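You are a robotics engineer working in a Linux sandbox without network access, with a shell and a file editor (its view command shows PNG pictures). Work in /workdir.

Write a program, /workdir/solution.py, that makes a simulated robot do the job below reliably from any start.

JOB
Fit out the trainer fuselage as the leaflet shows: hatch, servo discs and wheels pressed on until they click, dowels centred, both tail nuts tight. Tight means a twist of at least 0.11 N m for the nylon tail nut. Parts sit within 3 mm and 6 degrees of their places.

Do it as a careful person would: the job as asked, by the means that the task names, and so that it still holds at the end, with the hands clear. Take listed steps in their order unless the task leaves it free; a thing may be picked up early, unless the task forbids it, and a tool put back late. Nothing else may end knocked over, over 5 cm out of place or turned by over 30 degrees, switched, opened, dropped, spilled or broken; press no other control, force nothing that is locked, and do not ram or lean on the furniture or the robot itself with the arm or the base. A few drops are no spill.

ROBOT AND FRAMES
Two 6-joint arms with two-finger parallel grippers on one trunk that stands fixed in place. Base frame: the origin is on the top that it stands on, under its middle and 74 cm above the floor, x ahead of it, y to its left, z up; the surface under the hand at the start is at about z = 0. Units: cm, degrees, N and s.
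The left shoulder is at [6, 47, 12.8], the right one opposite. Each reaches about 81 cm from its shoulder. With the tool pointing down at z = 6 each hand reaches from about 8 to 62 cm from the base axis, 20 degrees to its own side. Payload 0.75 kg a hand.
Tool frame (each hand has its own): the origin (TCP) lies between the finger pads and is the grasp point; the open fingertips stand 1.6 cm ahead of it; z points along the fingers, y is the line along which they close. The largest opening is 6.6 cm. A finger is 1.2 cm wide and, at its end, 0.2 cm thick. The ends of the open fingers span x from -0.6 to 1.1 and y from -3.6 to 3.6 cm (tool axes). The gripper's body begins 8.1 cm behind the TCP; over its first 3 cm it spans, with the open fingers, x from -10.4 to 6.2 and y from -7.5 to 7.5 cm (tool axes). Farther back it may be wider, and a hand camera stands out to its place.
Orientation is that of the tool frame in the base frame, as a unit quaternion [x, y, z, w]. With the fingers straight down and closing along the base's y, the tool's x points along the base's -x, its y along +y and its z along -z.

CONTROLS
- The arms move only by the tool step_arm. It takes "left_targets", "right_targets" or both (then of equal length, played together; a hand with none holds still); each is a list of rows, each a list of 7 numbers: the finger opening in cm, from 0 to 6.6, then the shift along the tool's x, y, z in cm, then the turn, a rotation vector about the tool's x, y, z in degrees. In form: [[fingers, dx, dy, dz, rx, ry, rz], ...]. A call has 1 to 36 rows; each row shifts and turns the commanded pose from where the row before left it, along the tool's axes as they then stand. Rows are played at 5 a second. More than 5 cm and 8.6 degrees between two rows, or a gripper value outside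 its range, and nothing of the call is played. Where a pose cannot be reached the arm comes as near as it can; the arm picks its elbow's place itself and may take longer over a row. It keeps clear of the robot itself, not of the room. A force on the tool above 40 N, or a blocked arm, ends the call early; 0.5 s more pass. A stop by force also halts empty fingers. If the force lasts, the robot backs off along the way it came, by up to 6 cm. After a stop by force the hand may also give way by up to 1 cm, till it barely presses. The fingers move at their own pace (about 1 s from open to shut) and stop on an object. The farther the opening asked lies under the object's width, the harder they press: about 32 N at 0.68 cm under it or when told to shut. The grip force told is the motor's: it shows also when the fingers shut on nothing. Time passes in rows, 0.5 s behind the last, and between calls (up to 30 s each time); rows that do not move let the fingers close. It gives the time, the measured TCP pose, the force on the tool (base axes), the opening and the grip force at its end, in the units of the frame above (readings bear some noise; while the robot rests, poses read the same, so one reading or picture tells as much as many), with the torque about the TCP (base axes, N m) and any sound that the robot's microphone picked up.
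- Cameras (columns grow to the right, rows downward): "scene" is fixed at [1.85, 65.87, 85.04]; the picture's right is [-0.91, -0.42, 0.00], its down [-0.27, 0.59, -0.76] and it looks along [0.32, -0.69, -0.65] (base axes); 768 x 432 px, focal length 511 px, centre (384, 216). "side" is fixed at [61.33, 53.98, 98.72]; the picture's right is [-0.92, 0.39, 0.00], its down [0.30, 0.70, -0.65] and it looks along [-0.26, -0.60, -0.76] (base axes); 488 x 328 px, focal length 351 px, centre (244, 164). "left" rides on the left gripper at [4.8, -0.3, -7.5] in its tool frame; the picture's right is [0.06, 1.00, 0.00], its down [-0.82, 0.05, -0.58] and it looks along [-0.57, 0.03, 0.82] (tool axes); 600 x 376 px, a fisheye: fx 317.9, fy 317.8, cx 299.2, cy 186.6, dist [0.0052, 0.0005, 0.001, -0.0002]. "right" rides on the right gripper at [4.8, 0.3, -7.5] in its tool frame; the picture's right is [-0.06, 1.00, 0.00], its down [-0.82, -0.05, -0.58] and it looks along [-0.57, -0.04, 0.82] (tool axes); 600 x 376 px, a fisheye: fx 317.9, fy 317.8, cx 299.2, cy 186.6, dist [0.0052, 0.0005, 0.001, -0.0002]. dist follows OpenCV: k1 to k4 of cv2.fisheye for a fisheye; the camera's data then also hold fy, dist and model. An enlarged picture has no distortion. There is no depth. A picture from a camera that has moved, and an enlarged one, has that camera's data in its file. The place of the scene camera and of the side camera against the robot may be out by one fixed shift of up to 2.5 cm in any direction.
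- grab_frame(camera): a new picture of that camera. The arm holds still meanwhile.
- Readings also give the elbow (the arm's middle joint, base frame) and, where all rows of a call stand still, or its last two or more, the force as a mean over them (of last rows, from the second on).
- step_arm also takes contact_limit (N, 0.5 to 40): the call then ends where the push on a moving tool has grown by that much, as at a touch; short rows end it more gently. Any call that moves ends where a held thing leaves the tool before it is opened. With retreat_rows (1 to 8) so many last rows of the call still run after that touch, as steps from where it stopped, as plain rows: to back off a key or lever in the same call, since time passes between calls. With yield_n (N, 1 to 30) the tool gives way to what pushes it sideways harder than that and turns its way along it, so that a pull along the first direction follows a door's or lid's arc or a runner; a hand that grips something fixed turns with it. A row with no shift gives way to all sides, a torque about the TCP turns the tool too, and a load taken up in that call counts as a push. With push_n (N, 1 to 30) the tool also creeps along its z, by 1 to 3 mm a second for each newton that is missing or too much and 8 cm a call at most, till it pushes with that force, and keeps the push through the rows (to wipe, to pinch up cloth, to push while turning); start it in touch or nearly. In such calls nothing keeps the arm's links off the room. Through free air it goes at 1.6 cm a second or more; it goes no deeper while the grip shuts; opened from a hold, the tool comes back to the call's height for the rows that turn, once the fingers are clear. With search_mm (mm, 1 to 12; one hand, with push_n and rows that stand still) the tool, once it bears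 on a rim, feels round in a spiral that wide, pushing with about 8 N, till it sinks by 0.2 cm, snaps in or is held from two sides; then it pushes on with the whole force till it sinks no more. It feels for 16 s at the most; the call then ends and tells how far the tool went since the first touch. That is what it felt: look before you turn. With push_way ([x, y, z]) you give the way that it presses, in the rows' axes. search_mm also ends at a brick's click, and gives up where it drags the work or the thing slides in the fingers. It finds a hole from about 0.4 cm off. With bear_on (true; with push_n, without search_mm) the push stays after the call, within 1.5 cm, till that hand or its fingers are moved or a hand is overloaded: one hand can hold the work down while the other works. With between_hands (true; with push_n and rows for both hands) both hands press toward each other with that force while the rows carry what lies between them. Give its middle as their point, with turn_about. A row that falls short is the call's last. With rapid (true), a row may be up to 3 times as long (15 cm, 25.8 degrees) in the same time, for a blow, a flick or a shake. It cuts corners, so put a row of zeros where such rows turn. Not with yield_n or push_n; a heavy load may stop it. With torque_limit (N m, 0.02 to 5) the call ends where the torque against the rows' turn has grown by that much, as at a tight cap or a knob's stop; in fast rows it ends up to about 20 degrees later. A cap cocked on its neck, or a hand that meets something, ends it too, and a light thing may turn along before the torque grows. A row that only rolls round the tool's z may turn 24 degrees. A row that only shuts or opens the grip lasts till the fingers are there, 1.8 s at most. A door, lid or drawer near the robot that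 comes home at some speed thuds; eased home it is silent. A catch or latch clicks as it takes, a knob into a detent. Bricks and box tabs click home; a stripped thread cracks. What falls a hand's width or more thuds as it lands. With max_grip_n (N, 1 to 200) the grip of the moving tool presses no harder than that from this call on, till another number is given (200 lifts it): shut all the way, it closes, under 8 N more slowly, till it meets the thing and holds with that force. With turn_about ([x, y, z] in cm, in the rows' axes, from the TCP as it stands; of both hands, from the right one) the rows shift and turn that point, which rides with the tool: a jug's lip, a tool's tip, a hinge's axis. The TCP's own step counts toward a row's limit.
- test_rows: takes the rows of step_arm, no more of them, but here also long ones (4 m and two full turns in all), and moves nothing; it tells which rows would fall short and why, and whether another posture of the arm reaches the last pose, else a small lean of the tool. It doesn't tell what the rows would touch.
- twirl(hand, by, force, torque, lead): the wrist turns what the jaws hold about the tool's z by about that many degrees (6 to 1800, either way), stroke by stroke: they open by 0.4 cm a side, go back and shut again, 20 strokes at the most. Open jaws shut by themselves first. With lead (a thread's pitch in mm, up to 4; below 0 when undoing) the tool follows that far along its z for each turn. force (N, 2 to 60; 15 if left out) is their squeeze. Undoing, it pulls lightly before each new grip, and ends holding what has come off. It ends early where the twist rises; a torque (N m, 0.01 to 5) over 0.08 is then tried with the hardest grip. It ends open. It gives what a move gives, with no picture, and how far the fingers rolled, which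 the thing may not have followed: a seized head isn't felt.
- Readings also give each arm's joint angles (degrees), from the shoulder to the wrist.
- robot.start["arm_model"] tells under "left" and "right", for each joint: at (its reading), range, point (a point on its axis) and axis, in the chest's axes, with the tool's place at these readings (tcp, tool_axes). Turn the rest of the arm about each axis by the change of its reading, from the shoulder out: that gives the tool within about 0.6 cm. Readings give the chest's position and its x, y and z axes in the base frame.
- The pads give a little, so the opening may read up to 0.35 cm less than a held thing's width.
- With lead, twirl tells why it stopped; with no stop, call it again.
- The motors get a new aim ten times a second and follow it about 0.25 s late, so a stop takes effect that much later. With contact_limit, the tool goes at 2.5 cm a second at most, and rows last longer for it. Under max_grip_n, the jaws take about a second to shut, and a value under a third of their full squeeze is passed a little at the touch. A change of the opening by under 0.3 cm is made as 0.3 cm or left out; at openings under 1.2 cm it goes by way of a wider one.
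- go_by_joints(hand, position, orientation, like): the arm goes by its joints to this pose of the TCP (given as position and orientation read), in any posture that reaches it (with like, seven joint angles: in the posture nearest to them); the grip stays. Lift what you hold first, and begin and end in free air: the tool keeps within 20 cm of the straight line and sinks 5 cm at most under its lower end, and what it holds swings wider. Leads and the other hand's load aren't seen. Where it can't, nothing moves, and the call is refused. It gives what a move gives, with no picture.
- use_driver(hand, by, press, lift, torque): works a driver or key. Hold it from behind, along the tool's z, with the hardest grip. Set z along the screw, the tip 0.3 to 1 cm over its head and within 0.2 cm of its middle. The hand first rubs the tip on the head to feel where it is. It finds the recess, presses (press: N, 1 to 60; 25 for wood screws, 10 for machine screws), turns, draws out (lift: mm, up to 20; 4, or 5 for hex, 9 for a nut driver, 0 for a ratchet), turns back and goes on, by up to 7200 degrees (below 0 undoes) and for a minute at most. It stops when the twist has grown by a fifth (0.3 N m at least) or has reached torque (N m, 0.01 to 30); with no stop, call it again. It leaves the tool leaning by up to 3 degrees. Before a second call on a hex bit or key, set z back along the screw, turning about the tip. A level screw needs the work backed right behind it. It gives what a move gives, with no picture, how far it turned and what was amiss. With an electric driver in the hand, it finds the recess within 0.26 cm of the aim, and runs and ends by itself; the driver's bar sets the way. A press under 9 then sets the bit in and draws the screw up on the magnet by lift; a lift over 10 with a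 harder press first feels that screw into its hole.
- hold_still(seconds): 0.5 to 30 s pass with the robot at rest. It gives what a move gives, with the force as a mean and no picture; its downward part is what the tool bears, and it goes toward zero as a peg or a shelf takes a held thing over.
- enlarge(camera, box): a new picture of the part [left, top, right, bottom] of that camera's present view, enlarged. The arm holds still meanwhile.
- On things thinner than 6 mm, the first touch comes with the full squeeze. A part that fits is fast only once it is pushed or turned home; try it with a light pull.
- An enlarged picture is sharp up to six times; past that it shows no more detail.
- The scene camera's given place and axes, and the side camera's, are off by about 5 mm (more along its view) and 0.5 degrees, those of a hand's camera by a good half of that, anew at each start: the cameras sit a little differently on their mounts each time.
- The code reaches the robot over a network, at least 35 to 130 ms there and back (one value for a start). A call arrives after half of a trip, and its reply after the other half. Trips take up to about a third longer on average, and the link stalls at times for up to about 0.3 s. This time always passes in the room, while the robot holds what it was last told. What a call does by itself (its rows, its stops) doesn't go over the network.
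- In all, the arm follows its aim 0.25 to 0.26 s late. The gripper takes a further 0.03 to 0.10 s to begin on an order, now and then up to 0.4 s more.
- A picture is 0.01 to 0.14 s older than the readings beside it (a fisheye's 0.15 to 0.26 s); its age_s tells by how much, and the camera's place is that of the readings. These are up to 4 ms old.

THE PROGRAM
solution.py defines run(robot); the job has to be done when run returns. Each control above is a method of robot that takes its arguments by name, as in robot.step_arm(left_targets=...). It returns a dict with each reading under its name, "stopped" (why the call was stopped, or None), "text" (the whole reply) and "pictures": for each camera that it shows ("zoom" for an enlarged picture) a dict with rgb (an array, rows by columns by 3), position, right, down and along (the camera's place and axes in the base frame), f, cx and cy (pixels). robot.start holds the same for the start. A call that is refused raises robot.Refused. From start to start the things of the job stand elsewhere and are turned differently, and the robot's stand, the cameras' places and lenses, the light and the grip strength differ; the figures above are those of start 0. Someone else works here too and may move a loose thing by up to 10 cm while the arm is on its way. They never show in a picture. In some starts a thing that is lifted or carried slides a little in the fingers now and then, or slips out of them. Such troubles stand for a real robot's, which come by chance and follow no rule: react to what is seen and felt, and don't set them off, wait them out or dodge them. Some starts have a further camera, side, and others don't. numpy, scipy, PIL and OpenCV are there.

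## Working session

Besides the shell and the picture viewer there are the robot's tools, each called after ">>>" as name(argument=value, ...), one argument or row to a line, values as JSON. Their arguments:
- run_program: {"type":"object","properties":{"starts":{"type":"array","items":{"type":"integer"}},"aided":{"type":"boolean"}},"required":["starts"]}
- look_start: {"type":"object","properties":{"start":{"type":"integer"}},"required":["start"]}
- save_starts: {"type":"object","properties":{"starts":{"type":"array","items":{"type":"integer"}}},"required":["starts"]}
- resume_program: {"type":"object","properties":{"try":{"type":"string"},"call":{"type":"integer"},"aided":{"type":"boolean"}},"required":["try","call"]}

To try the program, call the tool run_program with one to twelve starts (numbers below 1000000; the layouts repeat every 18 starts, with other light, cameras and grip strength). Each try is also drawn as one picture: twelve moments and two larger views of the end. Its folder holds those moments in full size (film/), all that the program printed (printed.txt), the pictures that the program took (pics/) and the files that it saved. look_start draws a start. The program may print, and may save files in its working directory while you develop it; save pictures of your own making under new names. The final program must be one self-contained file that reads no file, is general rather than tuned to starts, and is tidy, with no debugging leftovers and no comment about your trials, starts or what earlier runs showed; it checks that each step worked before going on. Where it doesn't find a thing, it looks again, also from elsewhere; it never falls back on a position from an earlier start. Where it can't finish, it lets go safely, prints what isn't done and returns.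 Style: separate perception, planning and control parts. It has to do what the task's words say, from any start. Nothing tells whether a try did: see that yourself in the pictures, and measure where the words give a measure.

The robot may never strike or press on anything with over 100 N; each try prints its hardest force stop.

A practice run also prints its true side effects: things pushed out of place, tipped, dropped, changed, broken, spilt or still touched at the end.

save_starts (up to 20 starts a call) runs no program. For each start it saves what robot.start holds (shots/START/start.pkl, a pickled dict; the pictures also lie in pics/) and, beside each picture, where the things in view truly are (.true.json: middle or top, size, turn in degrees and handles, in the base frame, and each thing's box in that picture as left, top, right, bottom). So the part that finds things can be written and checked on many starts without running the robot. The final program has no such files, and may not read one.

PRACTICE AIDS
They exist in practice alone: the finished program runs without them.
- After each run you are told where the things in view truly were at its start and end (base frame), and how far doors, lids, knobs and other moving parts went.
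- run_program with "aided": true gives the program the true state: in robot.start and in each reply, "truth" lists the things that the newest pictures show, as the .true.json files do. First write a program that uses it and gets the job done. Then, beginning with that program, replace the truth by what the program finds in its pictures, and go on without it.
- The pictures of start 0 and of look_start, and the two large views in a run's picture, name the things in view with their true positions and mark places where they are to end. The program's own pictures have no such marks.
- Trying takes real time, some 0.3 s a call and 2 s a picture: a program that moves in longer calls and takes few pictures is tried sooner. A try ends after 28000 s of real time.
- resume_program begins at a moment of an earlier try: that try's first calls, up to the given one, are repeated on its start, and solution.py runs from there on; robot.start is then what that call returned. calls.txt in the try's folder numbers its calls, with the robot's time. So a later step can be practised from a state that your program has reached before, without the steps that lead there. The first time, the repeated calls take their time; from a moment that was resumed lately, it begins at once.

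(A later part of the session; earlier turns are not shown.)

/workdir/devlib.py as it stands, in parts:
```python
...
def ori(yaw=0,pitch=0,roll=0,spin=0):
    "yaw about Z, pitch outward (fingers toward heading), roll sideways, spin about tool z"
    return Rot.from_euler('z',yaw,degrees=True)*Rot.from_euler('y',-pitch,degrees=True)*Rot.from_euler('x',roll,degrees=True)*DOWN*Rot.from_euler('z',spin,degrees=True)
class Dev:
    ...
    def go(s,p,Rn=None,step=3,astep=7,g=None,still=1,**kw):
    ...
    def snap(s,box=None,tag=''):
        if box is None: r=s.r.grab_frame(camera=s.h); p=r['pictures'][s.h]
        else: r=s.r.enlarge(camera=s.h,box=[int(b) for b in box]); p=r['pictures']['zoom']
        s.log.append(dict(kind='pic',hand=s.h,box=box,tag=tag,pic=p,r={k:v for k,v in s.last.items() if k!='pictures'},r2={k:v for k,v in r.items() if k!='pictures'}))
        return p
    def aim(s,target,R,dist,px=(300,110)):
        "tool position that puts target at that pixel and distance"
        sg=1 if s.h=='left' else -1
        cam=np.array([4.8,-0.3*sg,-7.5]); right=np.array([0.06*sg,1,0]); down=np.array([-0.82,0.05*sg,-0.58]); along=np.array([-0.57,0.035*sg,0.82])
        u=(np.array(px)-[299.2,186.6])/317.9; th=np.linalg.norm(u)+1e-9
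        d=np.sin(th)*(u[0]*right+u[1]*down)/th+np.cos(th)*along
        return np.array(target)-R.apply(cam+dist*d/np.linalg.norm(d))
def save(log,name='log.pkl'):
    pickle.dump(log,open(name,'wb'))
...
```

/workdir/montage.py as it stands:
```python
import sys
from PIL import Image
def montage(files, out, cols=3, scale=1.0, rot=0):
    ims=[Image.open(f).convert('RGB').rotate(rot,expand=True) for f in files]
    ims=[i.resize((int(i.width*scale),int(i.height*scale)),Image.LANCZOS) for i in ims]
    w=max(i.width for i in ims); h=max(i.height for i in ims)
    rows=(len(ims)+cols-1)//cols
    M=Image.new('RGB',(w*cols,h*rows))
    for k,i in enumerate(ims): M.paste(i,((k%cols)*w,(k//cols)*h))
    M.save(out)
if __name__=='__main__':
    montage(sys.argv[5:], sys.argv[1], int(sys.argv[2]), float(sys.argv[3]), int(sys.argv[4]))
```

>>> run_program(
  starts=[0],
  aided=true,
)

```text
start 0: the program ran to its end; ended at 47 s after 62 calls; force stops 0; side effects: none; picture: runs/006_start0/film.png
truly, at the start (base frame, cm): fuel tank middle [38.7, 19.0, 1.9], turned -83.0 degrees; receiver pack middle [27.3, -24.6, 1.4], turned -107.0 degrees; radio receiver middle [31.6, -19.0, 0.9], turned -101.0 degrees; tray servo middle [21.3, -30.7, 2.1], turned -113.0 degrees; tray servo middle [24.6, -38.7, 2.1], turned -91.0 degrees; tray servo middle [32.5, -47.5, 2.1], turned -87.0 degrees; wing dowel middle [29.9, -6.2, 1.9], turned -95.0 degrees; wing dowel middle [29.6, -9.4, 1.9], turned -95.0 degrees; tailplane middle [25.3, -65.3, 2.1], turned -100.0 degrees; tail fin middle [61.1, 17.4, 5.6], turned -122.0 degrees; tank hatch middle [30.8, 5.4, 1.1], turned -84.0 degrees; servo disc middle [29.3, -33.5, 0.5], turned -83.0 degrees; servo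 disc middle [34.6, -33.6, 0.5], turned -89.0 degrees; servo disc middle [30.9, -39.3, 0.5], turned -101.0 degrees; nylon tail nut middle [33.5, -54.9, 0.6], turned -64.0 degrees; nylon tail nut middle [19.2, -47.1, 0.6], turned -58.0 degrees
truly, at the end (base frame, cm): fuel tank middle [38.7, 19.0, 1.9], turned -83.0 degrees; receiver pack middle [27.3, -24.6, 1.4], turned -107.0 degrees; radio receiver middle [31.6, -19.0, 0.9], turned -101.0 degrees; tray servo middle [21.3, -30.7, 2.1], turned -113.0 degrees; tray servo middle [24.6, -38.7, 2.1], turned -91.0 degrees; tray servo middle [32.5, -47.5, 2.1], turned -87.0 degrees; wing dowel middle [29.9, -6.2, 1.9], turned -95.0 degrees; wing dowel middle [29.6, -9.4, 1.9], turned -95.0 degrees; tailplane middle [25.3, -65.3, 2.1], turned -100.0 degrees; tail fin middle [61.1, 17.4, 5.6], turned -122.0 degrees; tank hatch middle [30.8, 5.4, 1.1], turned -84.0 degrees; servo disc middle [29.3, -33.5, 0.5], turned -83.0 degrees; servo disc middle [34.6, -33.6, 0.5], turned -89.0 degrees; servo disc middle [30.9, -39.3, 0.5], turned -101.0 degrees; nylon tail nut middle [33.5, -54.9, 0.6], turned -64.0 degrees; nylon tail nut middle [19.2, -47.1, 0.6], turned -58.0 degrees
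.07  27.98] err [ 0.32  0.35 -0.5 ] aerr [-0.55  0.62  0.01] F [7.6, 4.4, 3.4] q [25.7, 12.5, 0.0, 65.1, 8.4, 98.0, -57.8] w 6.6
right t 13.9 cmd [ 43.36 -39.55  27.13] err [ 0.25  0.18 -0.2 ] aerr [-0.22  0.62 -0.08] F [7.0, 0.8, 3.0] q [6.5, 4.1, 0.0, 77.6, 9.7, 96.8, -77.1] w 6.6
right t 15.6 cmd [ 42.58 -50.24  27.06] err [ 0.19  0.35 -0.29] aerr [0.68 0.66 0.67] F [2.3, -0.5, -1.0] q [-4.9, 2.9, 0.0, 79.0, 0.6, 98.9, -65.5] w 6.6
right t 20.1 cmd [ 42.77 -45.65  27.06] err [ 0.12 -0.18 -0.26] aerr [0.39 0.44 0.16] F [3.1, -1.8, 0.3] q [1.5, 2.7, 0.0, 79.1, 0.5, 98.7, 61.4] w 6.6
right t 22.3 cmd [ 42.98 -26.76  27.91] err [-0.12 -0.16 -0.05] aerr [-0.22  0.29 -0.05] F [-6.0, -4.3, -4.2] q [28.6, 13.9, 0.0, 61.9, 0.0, 104.4, 98.7] w 6.6
right t 25.6 cmd [ 33.82 -45.85  23.63] err [0.04 0.13 0.07] aerr [ 0.36  0.09 -0.01] F [3.4, 1.2, 2.7] q [4.2, -37.5, 0.0, 127.7, -2.7, 55.0, 5.2] w 6.6
right t 27.5 cmd [ 30.98 -32.83  22.18] err [-0.06 -0.37 -0.28] aerr [-0.4   0.2  -0.25] F [-1.1, -2.7, -3.3] q [45.9, -31.0, 0.0, 127.3, -28.2, 61.6, 54.8] w 6.6
right t 29.2 cmd [ 31.31 -22.69  22.18] err [-0.2  -0.46 -0.33] aerr [-0.51 -0.15 -0.71] F [-2.1, -3.9, -2.2] q [56.6, -19.2, 0.0, 118.5, -27.9, 56.9, 52.6] w 6.6
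right t 30.9 cmd [ 31.17 -12.84  20.73] err [-0.03 -0.49 -0.11] aerr [-0.78 -0.19 -0.55] F [-1.3, -4.4, -0.4] q [63.3, -5.0, 0.0, 106.9, -27.3, 53.4, 50.3] w 6.6
right t 32.4 cmd [30.52 -8.04 14.49] err [-0.45 -0.2  -0.24] aerr [-0.77 -0.24 -0.01] F [-4.5, -6.2, -0.5] q [63.1, 10.0, 0.0, 96.0, -13.3, 58.3, 38.3] w 6.6
right t 34.8 cmd [ 34.54 -12.68  13.25] err [-0.04  0.12 -0.11] aerr [-0.64  0.04  0.34] F [2.9, 2.9, 1.2] q [42.8, 5.6, 0.0, 107.1, 24.4, 45.9, -51.3] w 6.6
right t 36.9 cmd [ 25. -20.  25.] err [ 0.   -0.2  -0.83] aerr [-1.56  0.07  0.01] F [0.0, -0.6, -3.4] q [59.0, -17.4, 0.0, 107.7, -7.5, 72.2, 19.9] w 6.6
right t 39.3 cmd [ 30. -40.  30.] err [-0.29  0.08 -0.03] aerr [ 0.11 -0.11 -0.23] F [-3.5, 0.5, -4.0] q [16.6, -19.7, 0.0, 96.4, 0.1, 103.2, 16.7] w 6.6
left t 42.9 cmd [39.33  6.09 27.42] err [ 0.1   0.23 -0.35] aerr [ 1.05 -0.16  0.66] F [-6.4, 8.8, -6.3] q [50.6, 32.6, 0.0, 34.4, 0.0, 101.9, -3.9] w 6.6
left t 44.7 cmd [42.64  7.37 26.01] err [ 0.18 -0.21 -1.16] aerr [1.7  0.64 0.19] F [7.4, -6.9, 4.4] q [41.4, 27.3, 0.0, 50.2, 16.1, 85.6, -42.2] w 6.6
left t 47.0 cmd [32.09  9.45 21.92] err [ 0.25  0.16 -0.82] aerr [ 1.46 -0.47  0.01] F [4.1, -5.1, 1.2] q [60.2, -0.8, 0.0, 100.9, -16.6, 48.7, 27.3] w 6.6
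60.077964067459106
```

```bash
cd /workdir; cat runs/006_start0/printed.txt; python3 montage.py v/a.png 5 0.62 180 runs/006_start0/pics/0*_zoom.png
```

```text
right t 2.2 cmd [ 42.44 -47.85  28.26] err [-0.06  0.27 -0.03] aerr [ 0.34  0.26 -0.14] F [-6.1, 0.4, -4.1] q [-1.0, 7.8, 0.0, 70.2, 0.2, 110.4, -0.9] w 6.6
right t 3.9 cmd [ 42.44 -36.12  28.26] err [-0.09 -0.22  0.08] aerr [0.08 0.53 0.  ] F [-7.2, -2.1, -4.2] q [15.8, 11.1, 0.0, 65.4, 1.1, 112.0, 6.1] w 6.6
right t 5.5 cmd [ 41.9  -26.82  28.16] err [ 0.09 -0.15 -0.12] aerr [ 0.06  0.41 -0.5 ] F [-6.9, -3.6, -5.6] q [28.8, 16.3, 0.0, 58.1, 0.6, 111.0, 4.5] w 6.6
right t 7.0 cmd [ 41.31 -18.06  27.91] err [ 0.13 -0.04 -0.12] aerr [-0.44  0.21 -0.38] F [-7.2, -6.1, -5.3] q [39.3, 23.9, 0.0, 46.7, -0.2, 109.9, -0.4] w 6.6
right t 8.5 cmd [ 40.24 -10.22  27.18] err [ 0.19 -0.12 -0.24] aerr [-0.76  0.19 -0.39] F [-7.3, -7.4, -5.6] q [46.8, 28.8, 0.0, 40.6, 0.0, 103.3, -2.9] w 6.6
right t 10.2 cmd [ 41.79 -11.5   25.2 ] err [ 0.15  0.43 -0.99] aerr [-1.15  0.66 -0.02] F [7.2, 6.1, 4.3] q [42.0, 23.4, 0.0, 55.7, 7.7, 89.5, -32.3] w 6.6
right t 12.0 cmd [ 43.3  -26.07  27.98] err [ 0.32  0.35 -0.5 ] aerr [-0.55  0.62  0.01] F [7.6, 4.4, 3.4] q [25.7, 12.5, 0.0, 65.1, 8.4, 98.0, -57.8] w 6.6
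right t 13.9 cmd [ 43.36 -39.55  27.13] err [ 0.25  0.18 -0.2 ] aerr [-0.22  0.62 -0.08] F [7.0, 0.8, 3.0] q [6.5, 4.1, 0.0, 77.6, 9.7, 96.8, -77.1] w 6.6
right t 15.6 cmd [ 42.58 -50.24  27.06] err [ 0.19  0.35 -0.29] aerr [0.68 0.66 0.67] F [2.3, -0.5, -1.0] q [-4.9, 2.9, 0.0, 79.0, 0.6, 98.9, -65.5] w 6.6
right t 20.1 cmd [ 42.77 -45.65  27.06] err [ 0.12 -0.18 -0.26] aerr [0.39 0.44 0.16] F [3.1, -1.8, 0.3] q [1.5, 2.7, 0.0, 79.1, 0.5, 98.7, 61.4] w 6.6
right t 22.3 cmd [ 42.98 -26.76  27.91] err [-0.12 -0.16 -0.05] aerr [-0.22  0.29 -0.05] F [-6.0, -4.3, -4.2] q [28.6, 13.9, 0.0, 61.9, 0.0, 104.4, 98.7] w 6.6
right t 25.6 cmd [ 33.82 -45.85  23.63] err [0.04 0.13 0.07] aerr [ 0.36  0.09 -0.01] F [3.4, 1.2, 2.7] q [4.2, -37.5, 0.0, 127.7, -2.7, 55.0, 5.2] w 6.6
right t 27.5 cmd [ 30.98 -32.83  22.18] err [-0.06 -0.37 -0.28] aerr [-0.4   0.2  -0.25] F [-1.1, -2.7, -3.3] q [45.9, -31.0, 0.0, 127.3, -28.2, 61.6, 54.8] w 6.6
right t 29.2 cmd [ 31.31 -22.69  22.18] err [-0.2  -0.46 -0.33] aerr [-0.51 -0.15 -0.71] F [-2.1, -3.9, -2.2] q [56.6, -19.2, 0.0, 118.5, -27.9, 56.9, 52.6] w 6.6
right t 30.9 cmd [ 31.17 -12.84  20.73] err [-0.03 -0.49 -0.11] aerr [-0.78 -0.19 -0.55] F [-1.3, -4.4, -0.4] q [63.3, -5.0, 0.0, 106.9, -27.3, 53.4, 50.3] w 6.6
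right t 32.4 cmd [30.52 -8.04 14.49] err [-0.45 -0.2  -0.24] aerr [-0.77 -0.24 -0.01] F [-4.5, -6.2, -0.5] q [63.1, 10.0, 0.0, 96.0, -13.3, 58.3, 38.3] w 6.6
right t 34.8 cmd [ 34.54 -12.68  13.25] err [-0.04  0.12 -0.11] aerr [-0.64  0.04  0.34] F [2.9, 2.9, 1.2] q [42.8, 5.6, 0.0, 107.1, 24.4, 45.9, -51.3] w 6.6
right t 36.9 cmd [ 25. -20.  25.] err [ 0.   -0.2  -0.83] aerr [-1.56  0.07  0.01] F [0.0, -0.6, -3.4] q [59.0, -17.4, 0.0, 107.7, -7.5, 72.2, 19.9] w 6.6
right t 39.3 cmd [ 30. -40.  30.] err [-0.29  0.08 -0.03] aerr [ 0.11 -0.11 -0.23] F [-3.5, 0.5, -4.0] q [16.6, -19.7, 0.0, 96.4, 0.1, 103.2, 16.7] w 6.6
left t 42.9 cmd [39.33  6.09 27.42] err [ 0.1   0.23 -0.35] aerr [ 1.05 -0.16  0.66] F [-6.4, 8.8, -6.3] q [50.6, 32.6, 0.0, 34.4, 0.0, 101.9, -3.9] w 6.6
left t 44.7 cmd [42.64  7.37 26.01] err [ 0.18 -0.21 -1.16] aerr [1.7  0.64 0.19] F [7.4, -6.9, 4.4] q [41.4, 27.3, 0.0, 50.2, 16.1, 85.6, -42.2] w 6.6
left t 47.0 cmd [32.09  9.45 21.92] err [ 0.25  0.16 -0.82] aerr [ 1.46 -0.47  0.01] F [4.1, -5.1, 1.2] q [60.2, -0.8, 0.0, 100.9, -16.6, 48.7, 27.3] w 6.6
60.077964067459106
```

View /workdir/v/a.png

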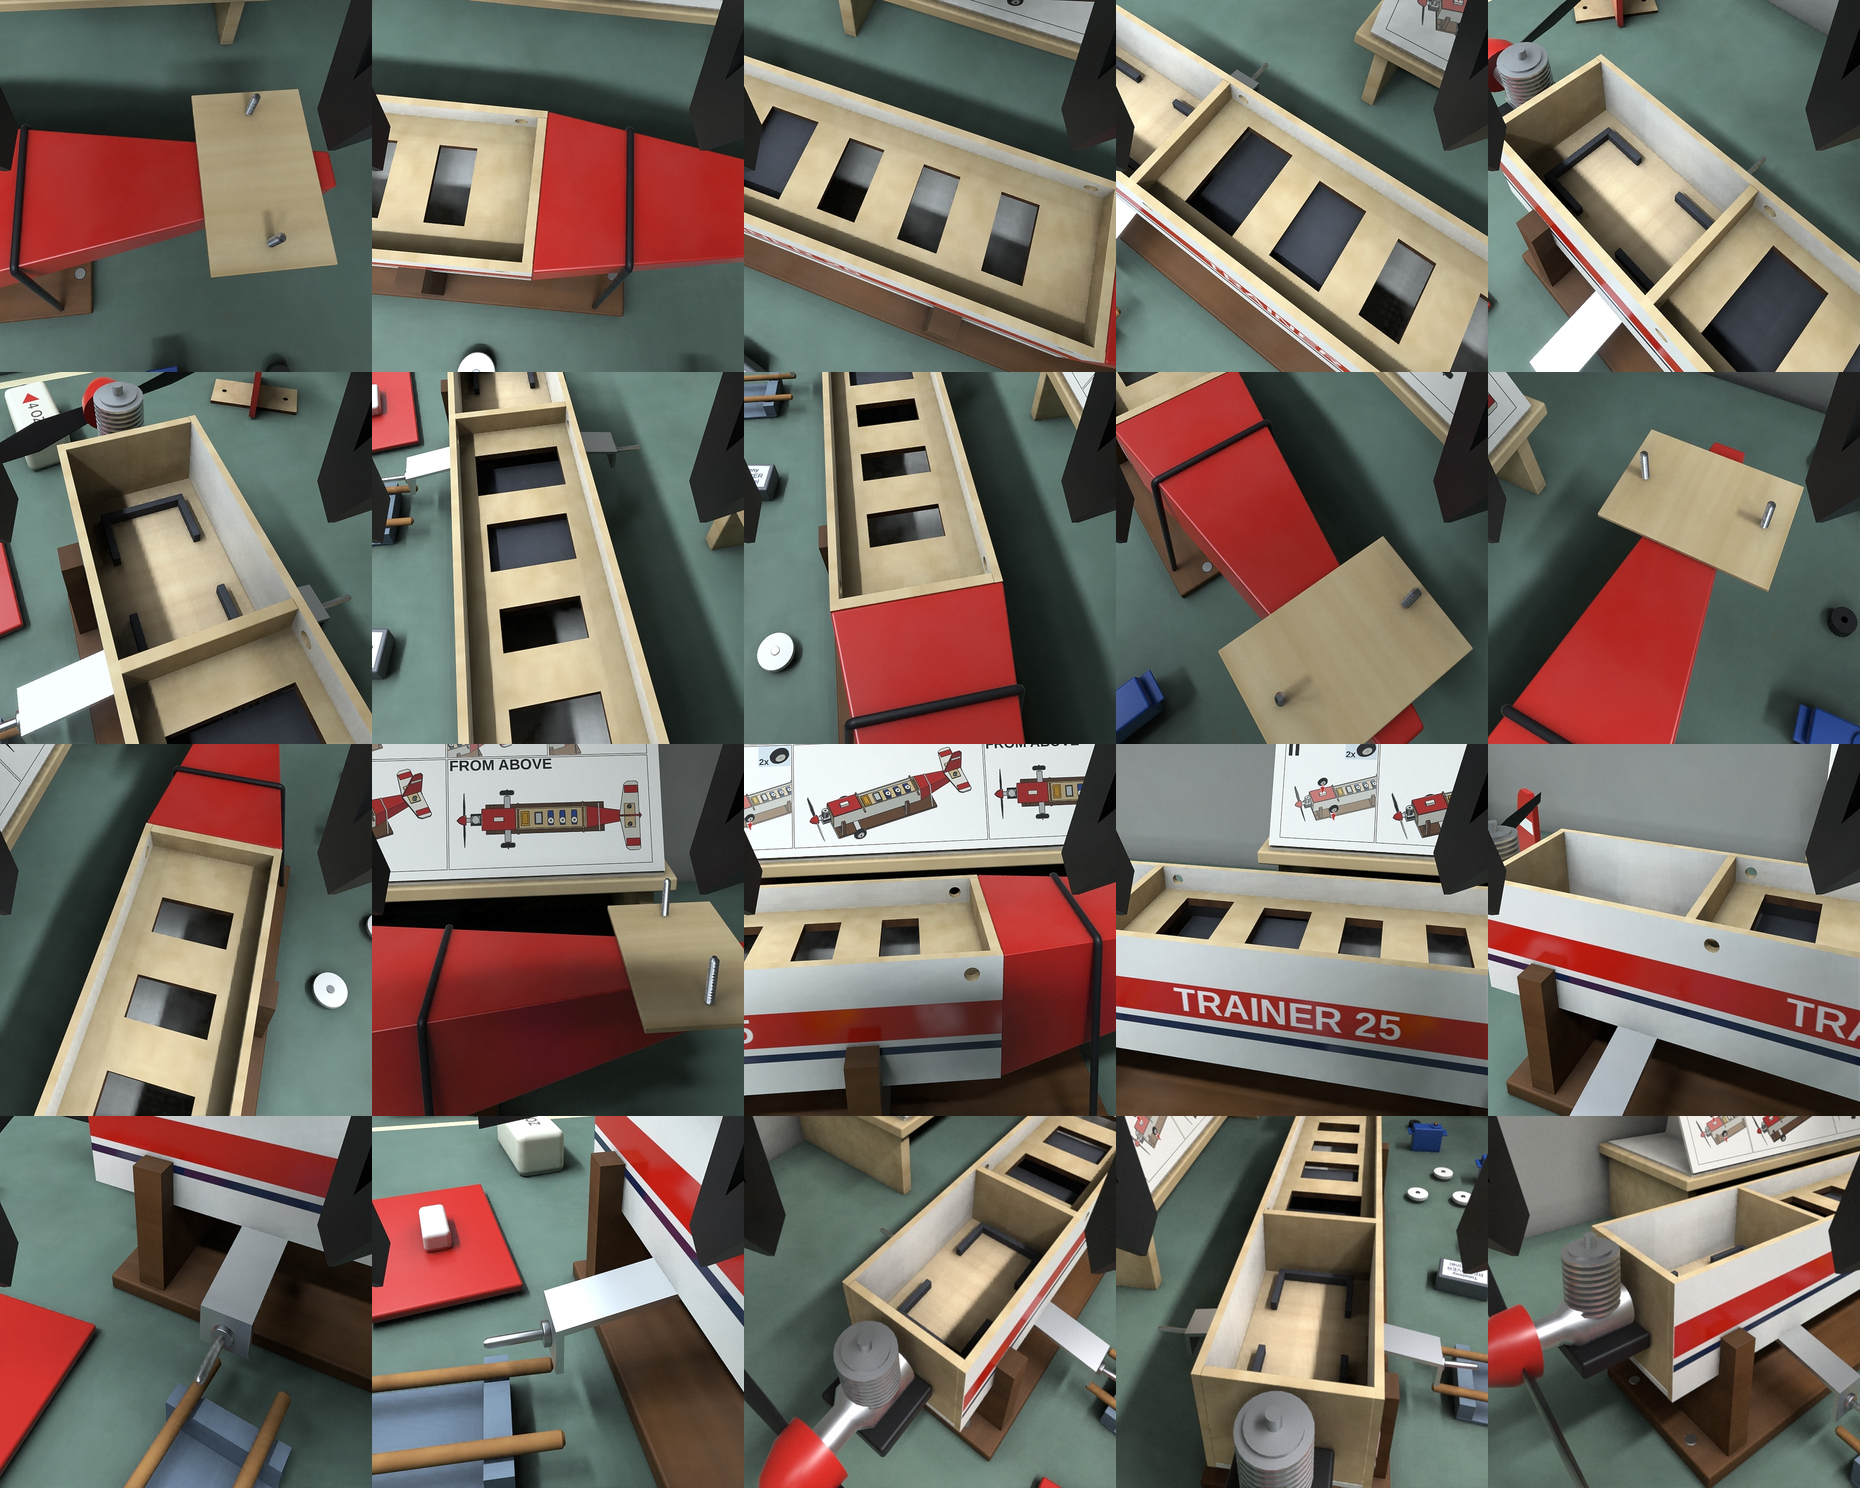

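```bash
cd /workdir; cat > body.py <<'E'
def run(robot):
    log=[]
    a=Dev(robot,'right',log); b=Dev(robot,'left',log)
    def shoot(h,tag,target,R,dist,zoom):
        p=h.aim(target,R,dist,(300,115))
        if h.go(p,R) is None: return
        h.snap(tag=tag)
        h.snap([300-zoom,115-zoom,300+zoom,115+zoom],tag=tag)
    def trio(h,tag,t,yaws,dist,zoom,pitches=(-10,20,35)):
        for y,p in zip(yaws,pitches): shoot(h,tag,t,ori(y,p),dist,zoom)
    trio(a,'servo',[24.6,-38.7,2.1],[0,80,30],20,70)
    trio(a,'disc',[30.9,-39.3,.5],[0,40,20],17,45,(-15,10,45))
    a.go([26,-45,14],ori(0,10))
    trio(a,'nut',[33.5,-54.9,.6],[0,-20,0],17,45,(-15,10,45))
    a.go([26,-50,22],ori(-20,10))
    trio(a,'tailplane',[25.3,-65.3,2.1],[-30,-70,-50],30,112,(-10,10,35))
    shoot(a,'tailplane',[25.3,-65.3,2.1],ori(-80,45),24,112)
    a.go([26,-40,18],ori(0,10))
    trio(a,'pack',[27.3,-24.6,1.4],[30,80,50],20,70)
    trio(a,'receiver',[31.6,-19,.9],[30,80,50],20,70)
    trio(a,'dowel',[29.8,-8,1.9],[50,90,60],24,100,(0,20,35))
    a.go([25,-20,25],ori(40,20)); a.go([30,-40,30],ori())
    trio(b,'tank',[38.7,19,1.9],[-30,-90,-10],24,100)
    trio(b,'hatch',[30.8,5.4,1.1],[-60,-90,-50],26,110,(-5,20,40))
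    trio(b,'wheels',[19,21,3],[-60,-100,-30],26,110,(-10,20,15))
    b.go([35,25,25],ori(-30,20))
    trio(b,'fin',[61.1,17.4,5],[-30,-10,-50],30,110,(15,40,45))
    save(log)
E
cat devlib.py body.py > solution.py
```

```text
(no output)
```

>>> run_program(
  starts=[0],
  aided=true,
)

```text
start 0: the program ran to its end; ended at 91 s after 108 calls; force stops 0; side effects: none; picture: runs/007_start0/film.png
truly, at the start (base frame, cm): fuel tank middle [38.7, 19.0, 1.9], turned -83.0 degrees; receiver pack middle [27.3, -24.6, 1.4], turned -107.0 degrees; radio receiver middle [31.6, -19.0, 0.9], turned -101.0 degrees; tray servo middle [21.3, -30.7, 2.1], turned -113.0 degrees; tray servo middle [24.6, -38.7, 2.1], turned -91.0 degrees; tray servo middle [32.5, -47.5, 2.1], turned -87.0 degrees; wing dowel middle [29.9, -6.2, 1.9], turned -95.0 degrees; wing dowel middle [29.6, -9.4, 1.9], turned -95.0 degrees; tailplane middle [25.3, -65.3, 2.1], turned -100.0 degrees; tail fin middle [61.1, 17.4, 5.6], turned -122.0 degrees; tank hatch middle [30.8, 5.4, 1.1], turned -84.0 degrees; servo disc middle [29.3, -33.5, 0.5], turned -83.0 degrees; servo disc middle [34.6, -33.6, 0.5], turned -89.0 degrees; servo disc middle [30.9, -39.3, 0.5], turned -101.0 degrees; nylon tail nut middle [33.5, -54.9, 0.6], turned -64.0 degrees; nylon tail nut middle [19.2, -47.1, 0.6], turned -58.0 degrees
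truly, at the end (base frame, cm): fuel tank middle [38.7, 19.0, 1.9], turned -83.0 degrees; receiver pack middle [27.3, -24.6, 1.4], turned -107.0 degrees; radio receiver middle [31.6, -19.0, 0.9], turned -101.0 degrees; tray servo middle [21.3, -30.7, 2.1], turned -113.0 degrees; tray servo middle [24.6, -39.0, 2.1], turned -90.0 degrees; tray servo middle [32.5, -47.5, 2.1], turned -87.0 degrees; wing dowel middle [29.9, -6.2, 1.9], turned -95.0 degrees; wing dowel middle [29.6, -9.4, 1.9], turned -95.0 degrees; tailplane middle [25.3, -65.3, 2.1], turned -100.0 degrees; tail fin middle [61.1, 17.4, 5.6], turned -122.0 degrees; tank hatch middle [30.8, 5.4, 1.1], turned -84.0 degrees; servo disc middle [29.3, -33.5, 0.5], turned -83.0 degrees; servo disc middle [34.6, -33.6, 0.5], turned -89.0 degrees; servo disc middle [30.9, -39.3, 0.5], turned -101.0 degrees; nylon tail nut middle [33.5, -54.9, 0.6], turned -64.0 degrees; nylon tail nut middle [19.2, -47.1, 0.6], turned -58.0 degrees
52.7] w 6.6
right t 53.8 cmd [ 23.71 -18.17  11.63] err [ 0.23 -0.47 -0.69] aerr [-1.14  0.15 -0.31] F [3.2, 3.7, -0.3] q [57.0, -17.1, 0.0, 138.6, 2.8, 24.7, -5.1] w 6.6
right t 55.7 cmd [ 25. -20.  25.] err [-0.15 -0.47 -0.84] aerr [-1.34  0.39  0.19] F [-1.7, -2.9, -2.8] q [58.6, -17.9, 0.0, 108.2, -6.8, 72.2, 19.3] w 6.6
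right t 58.0 cmd [ 30. -40.  30.] err [-0.13 -0.16 -0.55] aerr [-0.57  0.69  0.11] F [-3.1, -0.6, -4.1] q [16.3, -19.1, 0.0, 97.0, -0.4, 103.0, 16.1] w 6.6
left t 60.8 cmd [37.25 19.48 17.16] err [-0.1   0.34 -0.14] aerr [ 0.61 -0.19  0.17] F [-5.1, 5.9, -1.8] q [40.5, 18.1, 0.0, 77.3, 1.2, 94.7, 10.7] w 6.6
left t 63.7 cmd [38.39 27.93 14.37] err [ 0.19 -0.11 -0.47] aerr [ 0.78  0.32 -0.06] F [5.4, -2.8, 0.0] q [21.1, 1.5, 0.0, 107.8, 19.8, 65.3, -76.3] w 6.6
left t 67.0 cmd [26.97 20.75 11.63] err [ 0.18  0.59 -0.1 ] aerr [ 0.71 -0.84  0.26] F [-0.7, 4.8, -0.7] q [68.1, -10.9, 0.0, 132.3, -43.1, 47.6, 84.8] w 6.6
left t 69.8 cmd [28.79  8.17 18.09] err [-0.25  0.31 -0.45] aerr [ 0.97 -0.67  0.15] F [-4.7, 5.8, -2.4] q [60.1, 21.6, 0.0, 70.3, -1.0, 93.7, 0.3] w 6.6
left t 71.9 cmd [30.44 15.66 15.06] err [ 0.06 -0.03 -0.62] aerr [ 1.28 -0.36 -0.18] F [1.5, -3.8, -0.7] q [45.7, 0.9, 0.0, 107.2, 14.9, 59.0, -50.8] w 6.6
left t 74.2 cmd [21.26 16.21 10.7 ] err [ 0.52  0.29 -0.32] aerr [ 1.2  -0.79  0.31] F [2.5, -3.9, -0.8] q [71.0, -15.1, 0.0, 140.9, -41.3, 22.1, 55.0] w 6.6
left t 76.7 cmd [17.73 22.47 20.22] err [-0.07  0.29 -0.28] aerr [ 0.67 -0.97 -0.23] F [-1.5, 1.7, -2.7] q [64.6, -10.0, 0.0, 107.2, -0.4, 93.0, 4.4] w 6.6
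left t 79.2 cmd [20.43 31.17 16.96] err [ 0.03  0.06 -0.08] aerr [ 0.34 -0.65 -0.02] F [2.1, -3.7, 1.6] q [30.7, -33.4, 0.0, 133.8, 18.8, 72.9, -74.0] w 6.6
left t 82.2 cmd [11.02 25.19 17.8 ] err [ 0.24  0.42 -0.63] aerr [ 0.82 -0.94 -0.16] F [1.2, 3.9, -3.0] q [88.6, -31.3, 0.0, 131.1, -14.2, 73.5, 61.4] w 6.6
left t 84.9 cmd [35. 25. 25.] err [-0.29  0.04 -0.21] aerr [ 0.69 -0.1  -0.02] F [-4.0, 2.2, -3.9] q [39.6, -12.2, 0.0, 101.8, -4.1, 71.0, 10.1] w 6.6
left t 86.9 cmd [50.99 22.7  23.  ] err [-0.39 -0.12 -0.14] aerr [ 0.69 -0.05 -0.06] F [-6.9, 3.9, -3.9] q [28.8, 20.2, 0.0, 63.6, -0.2, 81.6, -1.4] w 6.6
left t 88.8 cmd [43.35 20.06 16.49] err [ 0.23  0.02 -0.48] aerr [1.3  0.22 0.45] F [4.5, -4.1, 0.9] q [45.1, 3.0, 0.0, 108.6, -35.8, 40.8, 56.8] w 6.6
left t 90.8 cmd [48.61 31.56 14.88] err [-0.28 -0.16  0.05] aerr [ 0.33  0.16 -0.38] F [-4.3, 1.1, 0.0] q [8.2, 1.8, 0.0, 114.9, 49.6, 38.1, -75.6] w 6.6
```

```bash
cd /workdir; grep -a -i "unreach\|stop" runs/007_start0/printed.txt; python3 montage.py v/a.png 6 0.52 180 runs/007_start0/pics/0*_zoom.png runs/007_start0/pics/1*_zoom.png
```

```text
(no output)
```

View /workdir/v/a.png

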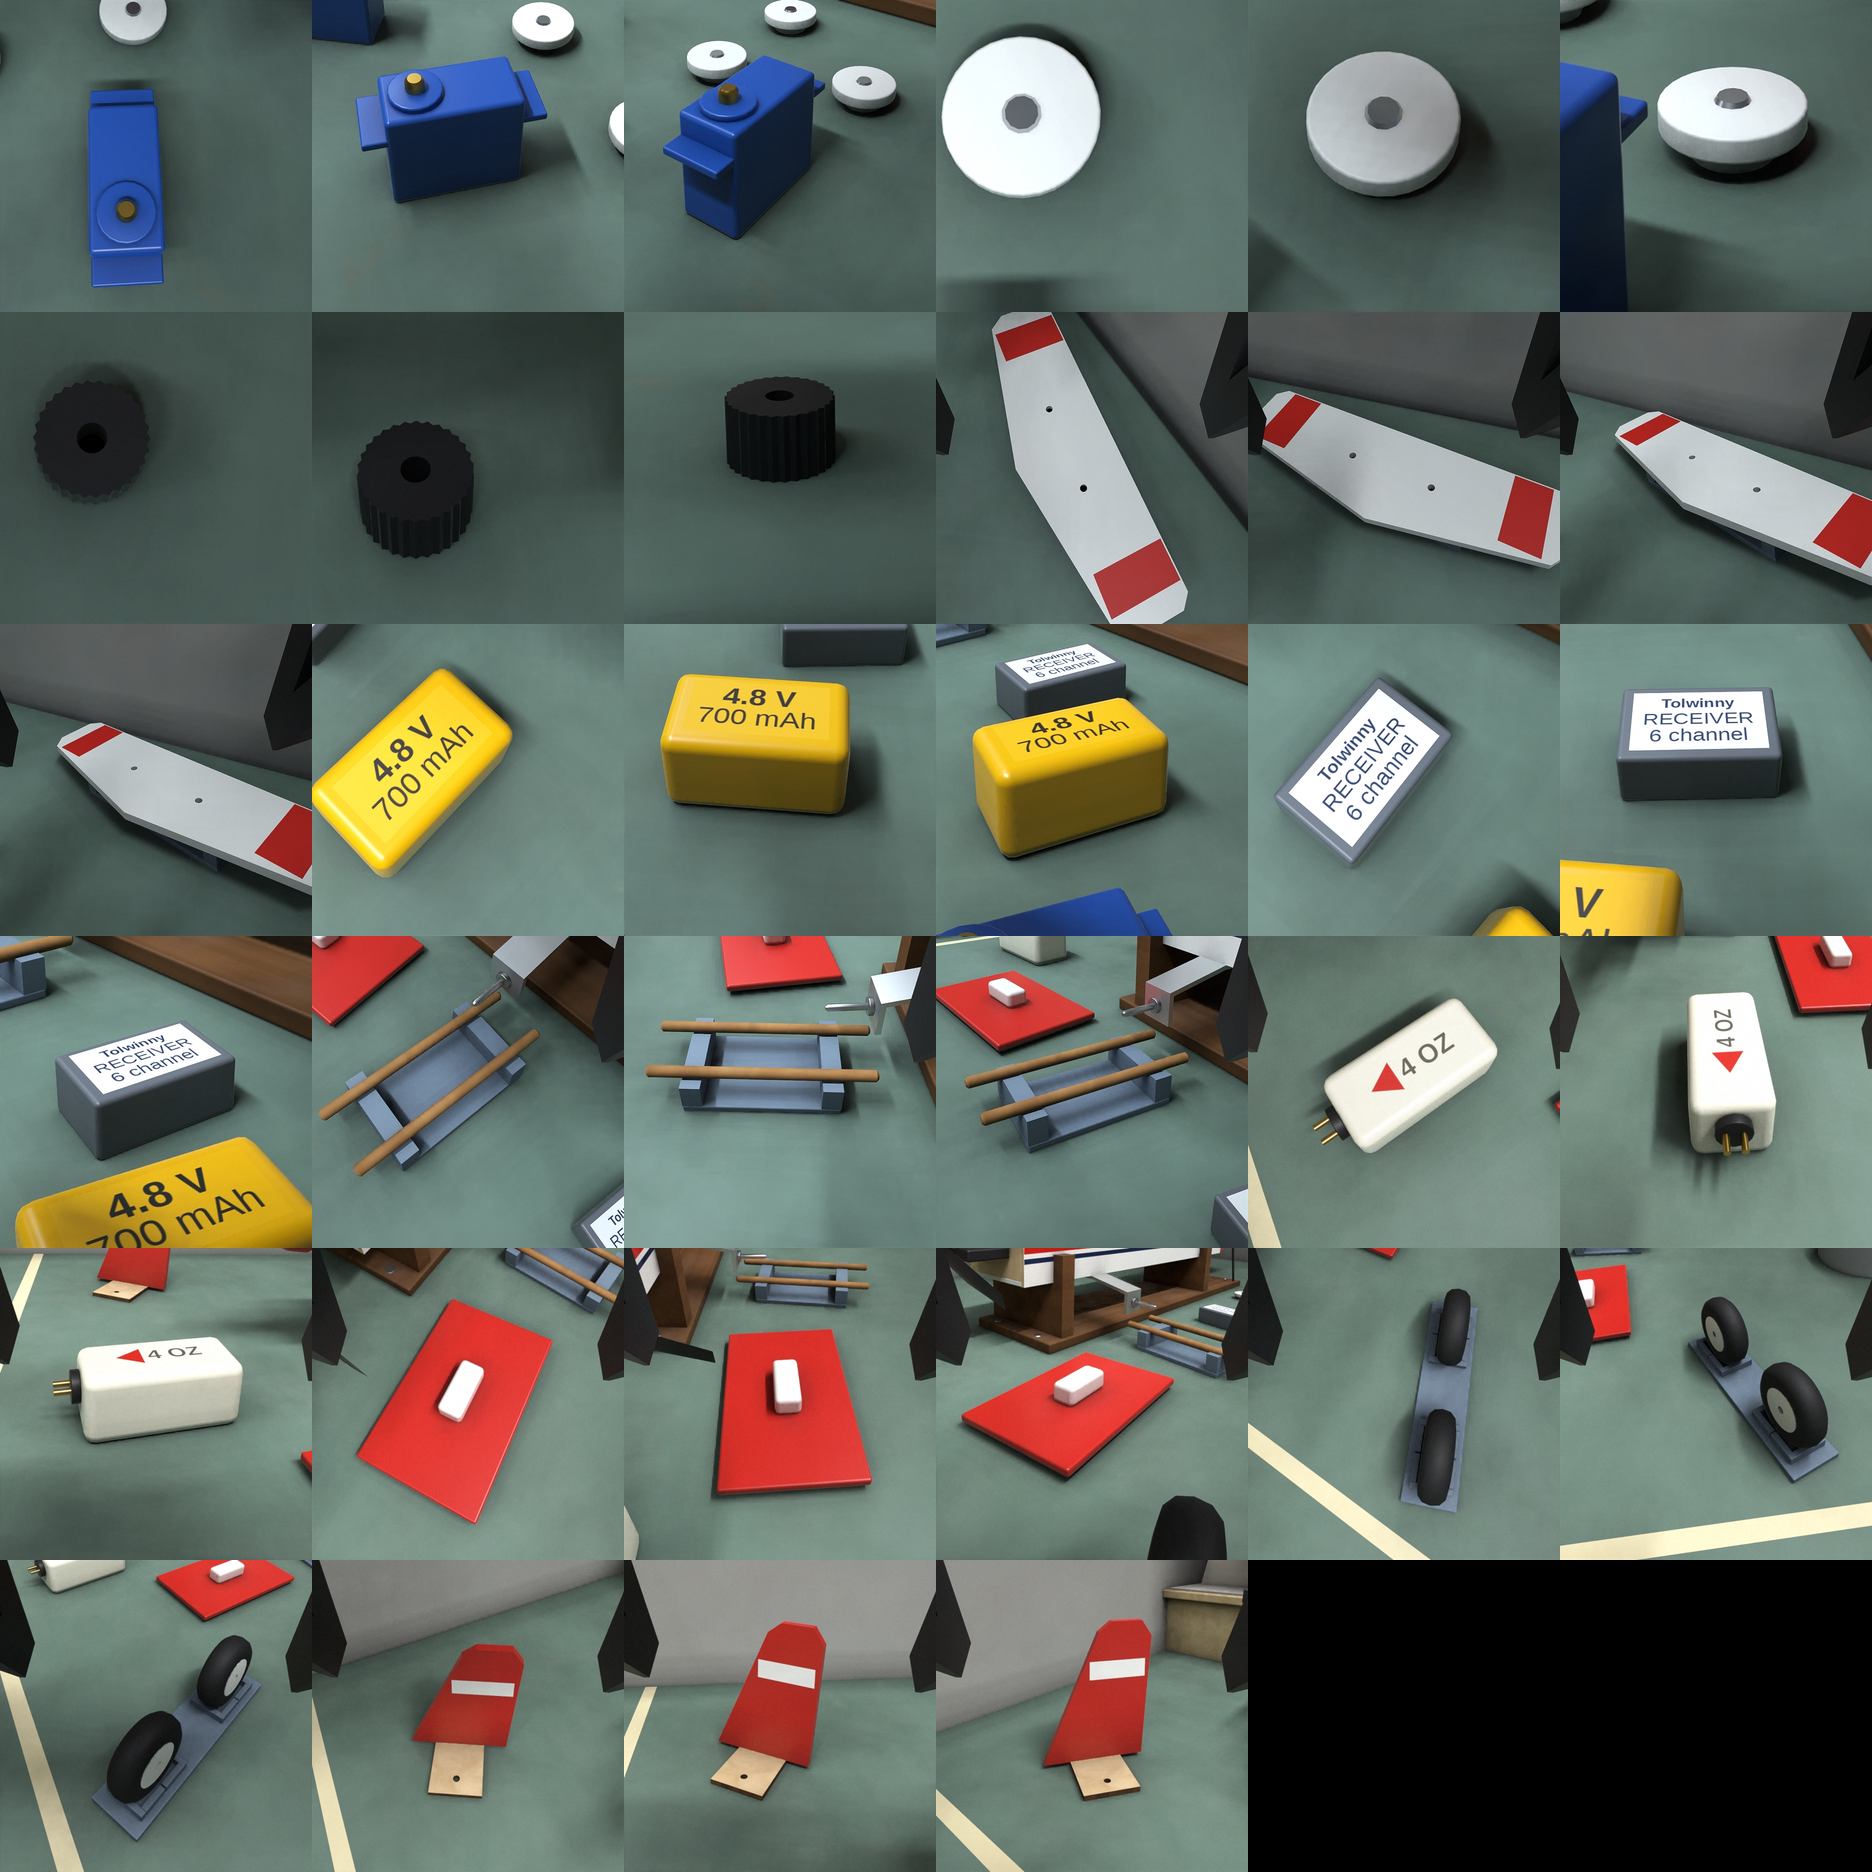

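```bash
cd /workdir; mkdir -p dev; cat > dev/ba0.py <<'E'
import pickle,numpy as np
from scipy.optimize import least_squares
from scipy.spatial.transform import Rotation as Rot
np.set_printoptions(precision=2,suppress=True,linewidth=200)
L=[l for l in pickle.load(open('runs/006_start0/log.pkl','rb')) if l['kind']=='pic' and l['box']]
O={
'tp_ff':{0:(192,96),8:(1383,537),9:(1598,514),11:(608,906)},
'tp_fr':{0:(298,90),8:(1472,649),9:(1652,430),11:(710,902)},
'tp_nr':{0:(337,264),9:(1803,487)},
'tp_nf':{0:(210,276),8:(1219,651),9:(1771,588),11:(643,1028)},
'sf_b':{0:(250,111),8:(1405,603),9:(1646,476),11:(665,914)},
'sf_t':{0:(256,96),8:(1416,593),9:(1643,454),11:(668,882)},
'sn_b':{0:(273,240),8:(1281,696),9:(1765,526),11:(710,1002)},
'sn_t':{0:(280,239),8:(1278,700),9:(1772,505),11:(714,958)},
'rear_f':{1:(547,112),7:(1002,582),8:(1240,372),10:(147,824),12:(979,876)},
'rear_n':{1:(532,277),7:(831,610),8:(1117,424),10:(281,850),12:(1003,953)},
'rear_nb':{12:(1001,1077)},
's3ff':{1:(438,145),2:(1000,192),7:(938,504),10:(152,933),12:(884,920)},
's3fr':{1:(477,148),2:(1039,205),7:(945,535),10:(164,899),12:(920,919)},
's3nr':{1:(463,225),2:(1020,286),7:(870,548),10:(233,913)},
's3nf':{1:(423,222),2:(981,271),7:(866,512),10:(227,949)},
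's2ff':{2:(925,165),7:(925,448),10:(123,1019),12:(805,924),13:(1428,926)},
's2fr':{2:(962,178),7:(931,473),10:(138,975),12:(840,922),13:(1467,928)},
's2nr':{2:(934,253),7:(864,481),10:(216,994)},
's2nf':{2:(897,240),7:(861,455),10:(209,1040)},
's1ff':{2:(850,139),3:(1398,239),7:(913,400),6:(581,595),13:(1346,919)},
's1fr':{2:(884,151),3:(1435,262),7:(918,420),6:(589,637),13:(1383,921)},
's1nr':{2:(853,223),3:(1396,343),7:(859,428),6:(504,654)},
's1nf':{2:(817,209),3:(1359,318),7:(857,406),6:(500,606)},
'rff':{3:(1318,181),6:(568,509),2:(775,107),13:(1264,909)},
'rfr':{3:(1366,210),6:(577,556),2:(817,122),13:(1311,913)},
'rnr':{3:(1318,291),6:(491,572),2:(781,198)},
'rnf':{3:(1269,258),6:(486,519)},
'pff':{3:(1250,127),6:(559,446),4:(1773,246),13:(1189,897),14:(1766,895),5:(294,683)},
'pfr':{3:(1292,155),6:(565,484),4:(1828,294),13:(1235,902),14:(1822,904)},
'pnr':{3:(1231,236),6:(479,496)},
'pnf':{3:(1187,206),6:(476,455),4:(1702,333)},
'front_f':{4:(1601,55),5:(193,416),14:(1563,829),17:(843,1281),18:(1192,1375),19:(1594,1225)},
'front_n':{5:(57,446),17:(968,1381),18:(1385,1397),19:(1675,1292)},
'front_nb':{17:(960,1432),19:(1671,1404),15:(97,1180)},
'bulk_fr':{4:(1759,193),5:(298,600),3:(1233,87),14:(1737,858),13:(1166,867),6:(567,409),18:(1265,1211)},
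'bulk_nr':{4:(1651,306),5:(122,679),3:(1144,187),6:(457,424),18:(1376,1219)},
'holeF_f':{4:(1770,211),5:(307,640),3:(1243,99),14:(1753,872),13:(1177,878)},
'holeF_n':{4:(1661,333),14:(1711,945)},
'holeR_f':{1:(521,121),2:(1091,187),12:(954,891),7:(982,561)},
'holeR_n':{12:(972,974),7:(839,580)},
'axle_tip':{15:(198,1382),16:(485,1341),18:(1476,1365)},
'axle_base':{15:(223,1338),16:(543,1334),18:(1446,1362)},
'leg_f':{15:(200,1312),16:(544,1290),5:(17,690)},
'leg_r':{15:(252,1325),16:(558,1330),5:(25,733)},
'leg_rb':{15:(250,1360),16:(562,1372)},
'g_ff':{4:(1608,127),5:(181,494)},
'g_ff2':{4:(1643,156),5:(202,535),18:(1250,1358)},
'g_fr2':{4:(1680,192),5:(223,583),18:(1272,1305)},
'g_nr':{18:(1355,1279),17:(1036,1262)},
'g_fr':{18:(1278,1270),17:(987,1223)},
'post_t':{14:(1551,969),15:(161,1157),16:(620,1153),19:(1750,1335)},
'plug':{4:(1520,52),5:(119,390),17:(866,1340),18:(1273,1415),19:(1590,1236)},
'spin':{17:(757,1486)},
}
O={k:v for k,v in O.items() if len(v)>1}
names=list(O); obs=[(i,t,(600-(X-372*(t%5))/0.62,600-(Y-372*(t//5))/0.62)) for i,n in enumerate(names) for t,(X,Y) in O[n].items()]
cams=[(np.array(l['pic']['position']),np.array([l['pic'][k] for k in('right','down','along')]),l['pic']) for l in L]
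def tri(n):
    A=0;b=0
    for i,t,uv in obs:
        if names[i]==n:
            o,R,p=cams[t]; d=R.T@np.array([(uv[0]-p['cx'])/p['f'],(uv[1]-p['cy'])/p['f'],1]); d/=np.linalg.norm(d); M=np.eye(3)-np.outer(d,d); A=A+M; b=b+M@o
    return np.linalg.solve(A,b)
X0=np.array([tri(n) for n in names])
def res(x):
    C=x[:120].reshape(20,6); X=x[120:].reshape(-1,3); r=[]
    Rs=Rot.from_rotvec(C[:,3:]).as_matrix()
    for i,t,uv in obs:
        o,R,p=cams[t]; v=R@Rs[t].T@(X[i]-o-C[t,:3]); r+=[(v[0]/v[2]*p['f']+p['cx']-uv[0])/2,(v[1]/v[2]*p['f']+p['cy']-uv[1])/2]
    return np.r_[r,(C/[.5,.5,.5,.05,.05,.05]).ravel()]
s=least_squares(res,np.r_[np.zeros(120),X0.ravel()],loss='soft_l1')
C=s.x[:120].reshape(20,6); X=dict(zip(names,s.x[120:].reshape(-1,3)))
print(np.c_[C[:,:3],np.degrees(C[:,3:])])
r=res(s.x)[:2*len(obs)].reshape(-1,2)
print([(names[i],t,e.round(1)) for (i,t,_),e in zip(obs,r) if np.abs(e).max()>2.5])
ex=(X['front_f']+X['front_n']-X['rear_f']-X['rear_n']); ex/=np.linalg.norm(ex)
ey=X['front_n']+X['rear_n']-X['front_f']-X['rear_f']; ey-=ex*(ey@ex); ey/=np.linalg.norm(ey); R=np.array([ex,ey,np.cross(ex,ey)]); o=(X['front_f']+X['front_n'])/2
print(R,o)
for n in names: print(n,R@(X[n]-o))
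poses=[(R@(cams[t][0]+C[t,:3]-o),cams[t][1]@Rot.from_rotvec(C[t,3:]).as_matrix().T@R.T) for t in range(20)]
pickle.dump(poses,open('dev/poses6.pkl','wb'))
E
python3 dev/ba0.py
```

```text
[[-0.13 -0.35  0.06 -2.09  0.36 -0.16]
 [ 0.4   0.06 -0.45 -1.94  0.55 -1.  ]
 [ 0.25 -0.48  0.01  0.1  -0.09 -1.08]
 [ 0.26  0.06  0.19  0.04  0.04 -2.15]
 [-0.05 -0.23 -0.07  1.3  -1.01 -1.48]
 [-0.19  0.36  0.05 -0.05 -0.91 -2.  ]
 [ 0.01  0.2  -0.47 -0.43 -0.16 -1.83]
 [-0.06  0.23 -0.03 -2.12 -0.26 -1.15]
 [ 0.24 -0.05  0.26 -2.53  0.43  0.03]
 [-0.32 -0.01 -0.12 -1.97  0.06 -0.83]
 [-0.14  0.02 -0.06 -0.63 -0.27 -1.67]
 [-0.31 -0.9  -0.12 -0.92 -1.07  1.16]
 [ 0.12  0.07  0.25  0.57 -1.73  0.84]
 [-0.14  0.29  0.3   1.67 -1.83  0.57]
 [-0.   -0.07  1.13  2.    0.01  1.4 ]
 [ 0.37  0.08 -0.24  4.16 -0.94  0.11]
 [ 0.09  1.   -0.43  0.74  0.72  1.04]
 [-0.    0.08 -0.38 -2.64  0.03  0.2 ]
 [-0.47  0.07  0.19 -1.67 -1.19 -0.41]
 [ 0.07 -0.78  0.31 -2.92  0.67  0.6 ]]
[('sn_b', 0, array([ 2.5, -1.3])), ('sn_b', 8, array([-0.2, -2.7])), ('s1nf', 6, array([ 0.7, -2.6])), ('pnf', 3, array([-0.5,  3.3])), ('front_n', 18, array([-0.3, -3.4])), ('bulk_fr', 5, array([ 0.1, -8.5])), ('holeR_n', 7, array([ 0.3, -5. ]))]
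[[-0.    1.    0.02]
 [-1.   -0.    0.03]
 [ 0.03 -0.02  1.  ]] [43.42  2.93 13.44]
tp_ff [-52.46  -4.64   0.38]
tp_fr [-58.48  -4.74   0.4 ]
tp_nr [-58.8    4.3    0.02]
tp_nf [-52.66   4.45   0.31]
sf_b [-55.49  -3.52   0.47]
sf_t [-55.52  -3.56   2.39]
sn_b [-55.64   3.14   0.29]
sn_t [-55.63   3.25   2.45]
rear_f [-39.1   -3.97  -0.07]
rear_n [-39.14   3.97   0.07]
s3ff [-33.34  -1.99  -1.58]
s3fr [-35.42  -2.02  -1.6 ]
s3nr [-35.46   2.03  -1.59]
s3nf [-33.42   2.1   -1.36]
s2ff [-28.98  -2.03  -1.67]
s2fr [-31.05  -2.    -1.59]
s2nr [-31.08   2.06  -1.52]
s2nf [-29.04   2.15  -1.55]
s1ff [-24.55  -1.93  -1.61]
s1fr [-26.6   -1.92  -1.55]
s1nr [-26.57   2.12  -1.78]
s1nf [-24.6    2.15  -1.51]
rff [-19.59  -2.23  -1.6 ]
rfr [-22.45  -2.21  -1.55]
rnr [-22.52   2.33  -1.64]
rnf [-19.8    2.5   -0.84]
pff [-14.65  -2.59  -1.47]
pfr [-17.67  -2.53  -1.45]
pnr [-17.53   2.69  -1.66]
pnf [-14.77   2.69  -1.13]
front_f [-0.05 -3.98  0.07]
front_n [ 0.05  3.98 -0.07]
front_nb [-0.34  3.7  -6.75]
bulk_fr [-12.75  -3.55   0.02]
bulk_nr [-12.81   3.61  -0.12]
holeF_f [-13.62  -3.52  -0.66]
holeF_n [-13.62   3.92  -0.76]
holeR_f [-37.62  -3.54  -0.73]
holeR_n [-37.62   3.73  -1.06]
axle_tip [-9.57 10.73 -8.79]
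axle_base [-9.63  8.68 -8.84]
leg_f [-8.56  8.45 -7.84]
leg_r [-10.6    8.3   -7.88]
leg_rb [-10.57   8.21  -9.95]
g_ff [-1.87 -2.61 -4.39]
g_ff2 [-4.98 -2.89 -4.69]
g_fr2 [-8.55 -2.49 -4.08]
g_nr [-9.16  2.51 -1.97]
g_fr [-12.27  -2.77  -4.51]
post_t [-4.83  4.36 -4.1 ]
plug [ 2.13 -0.06  1.43]
```

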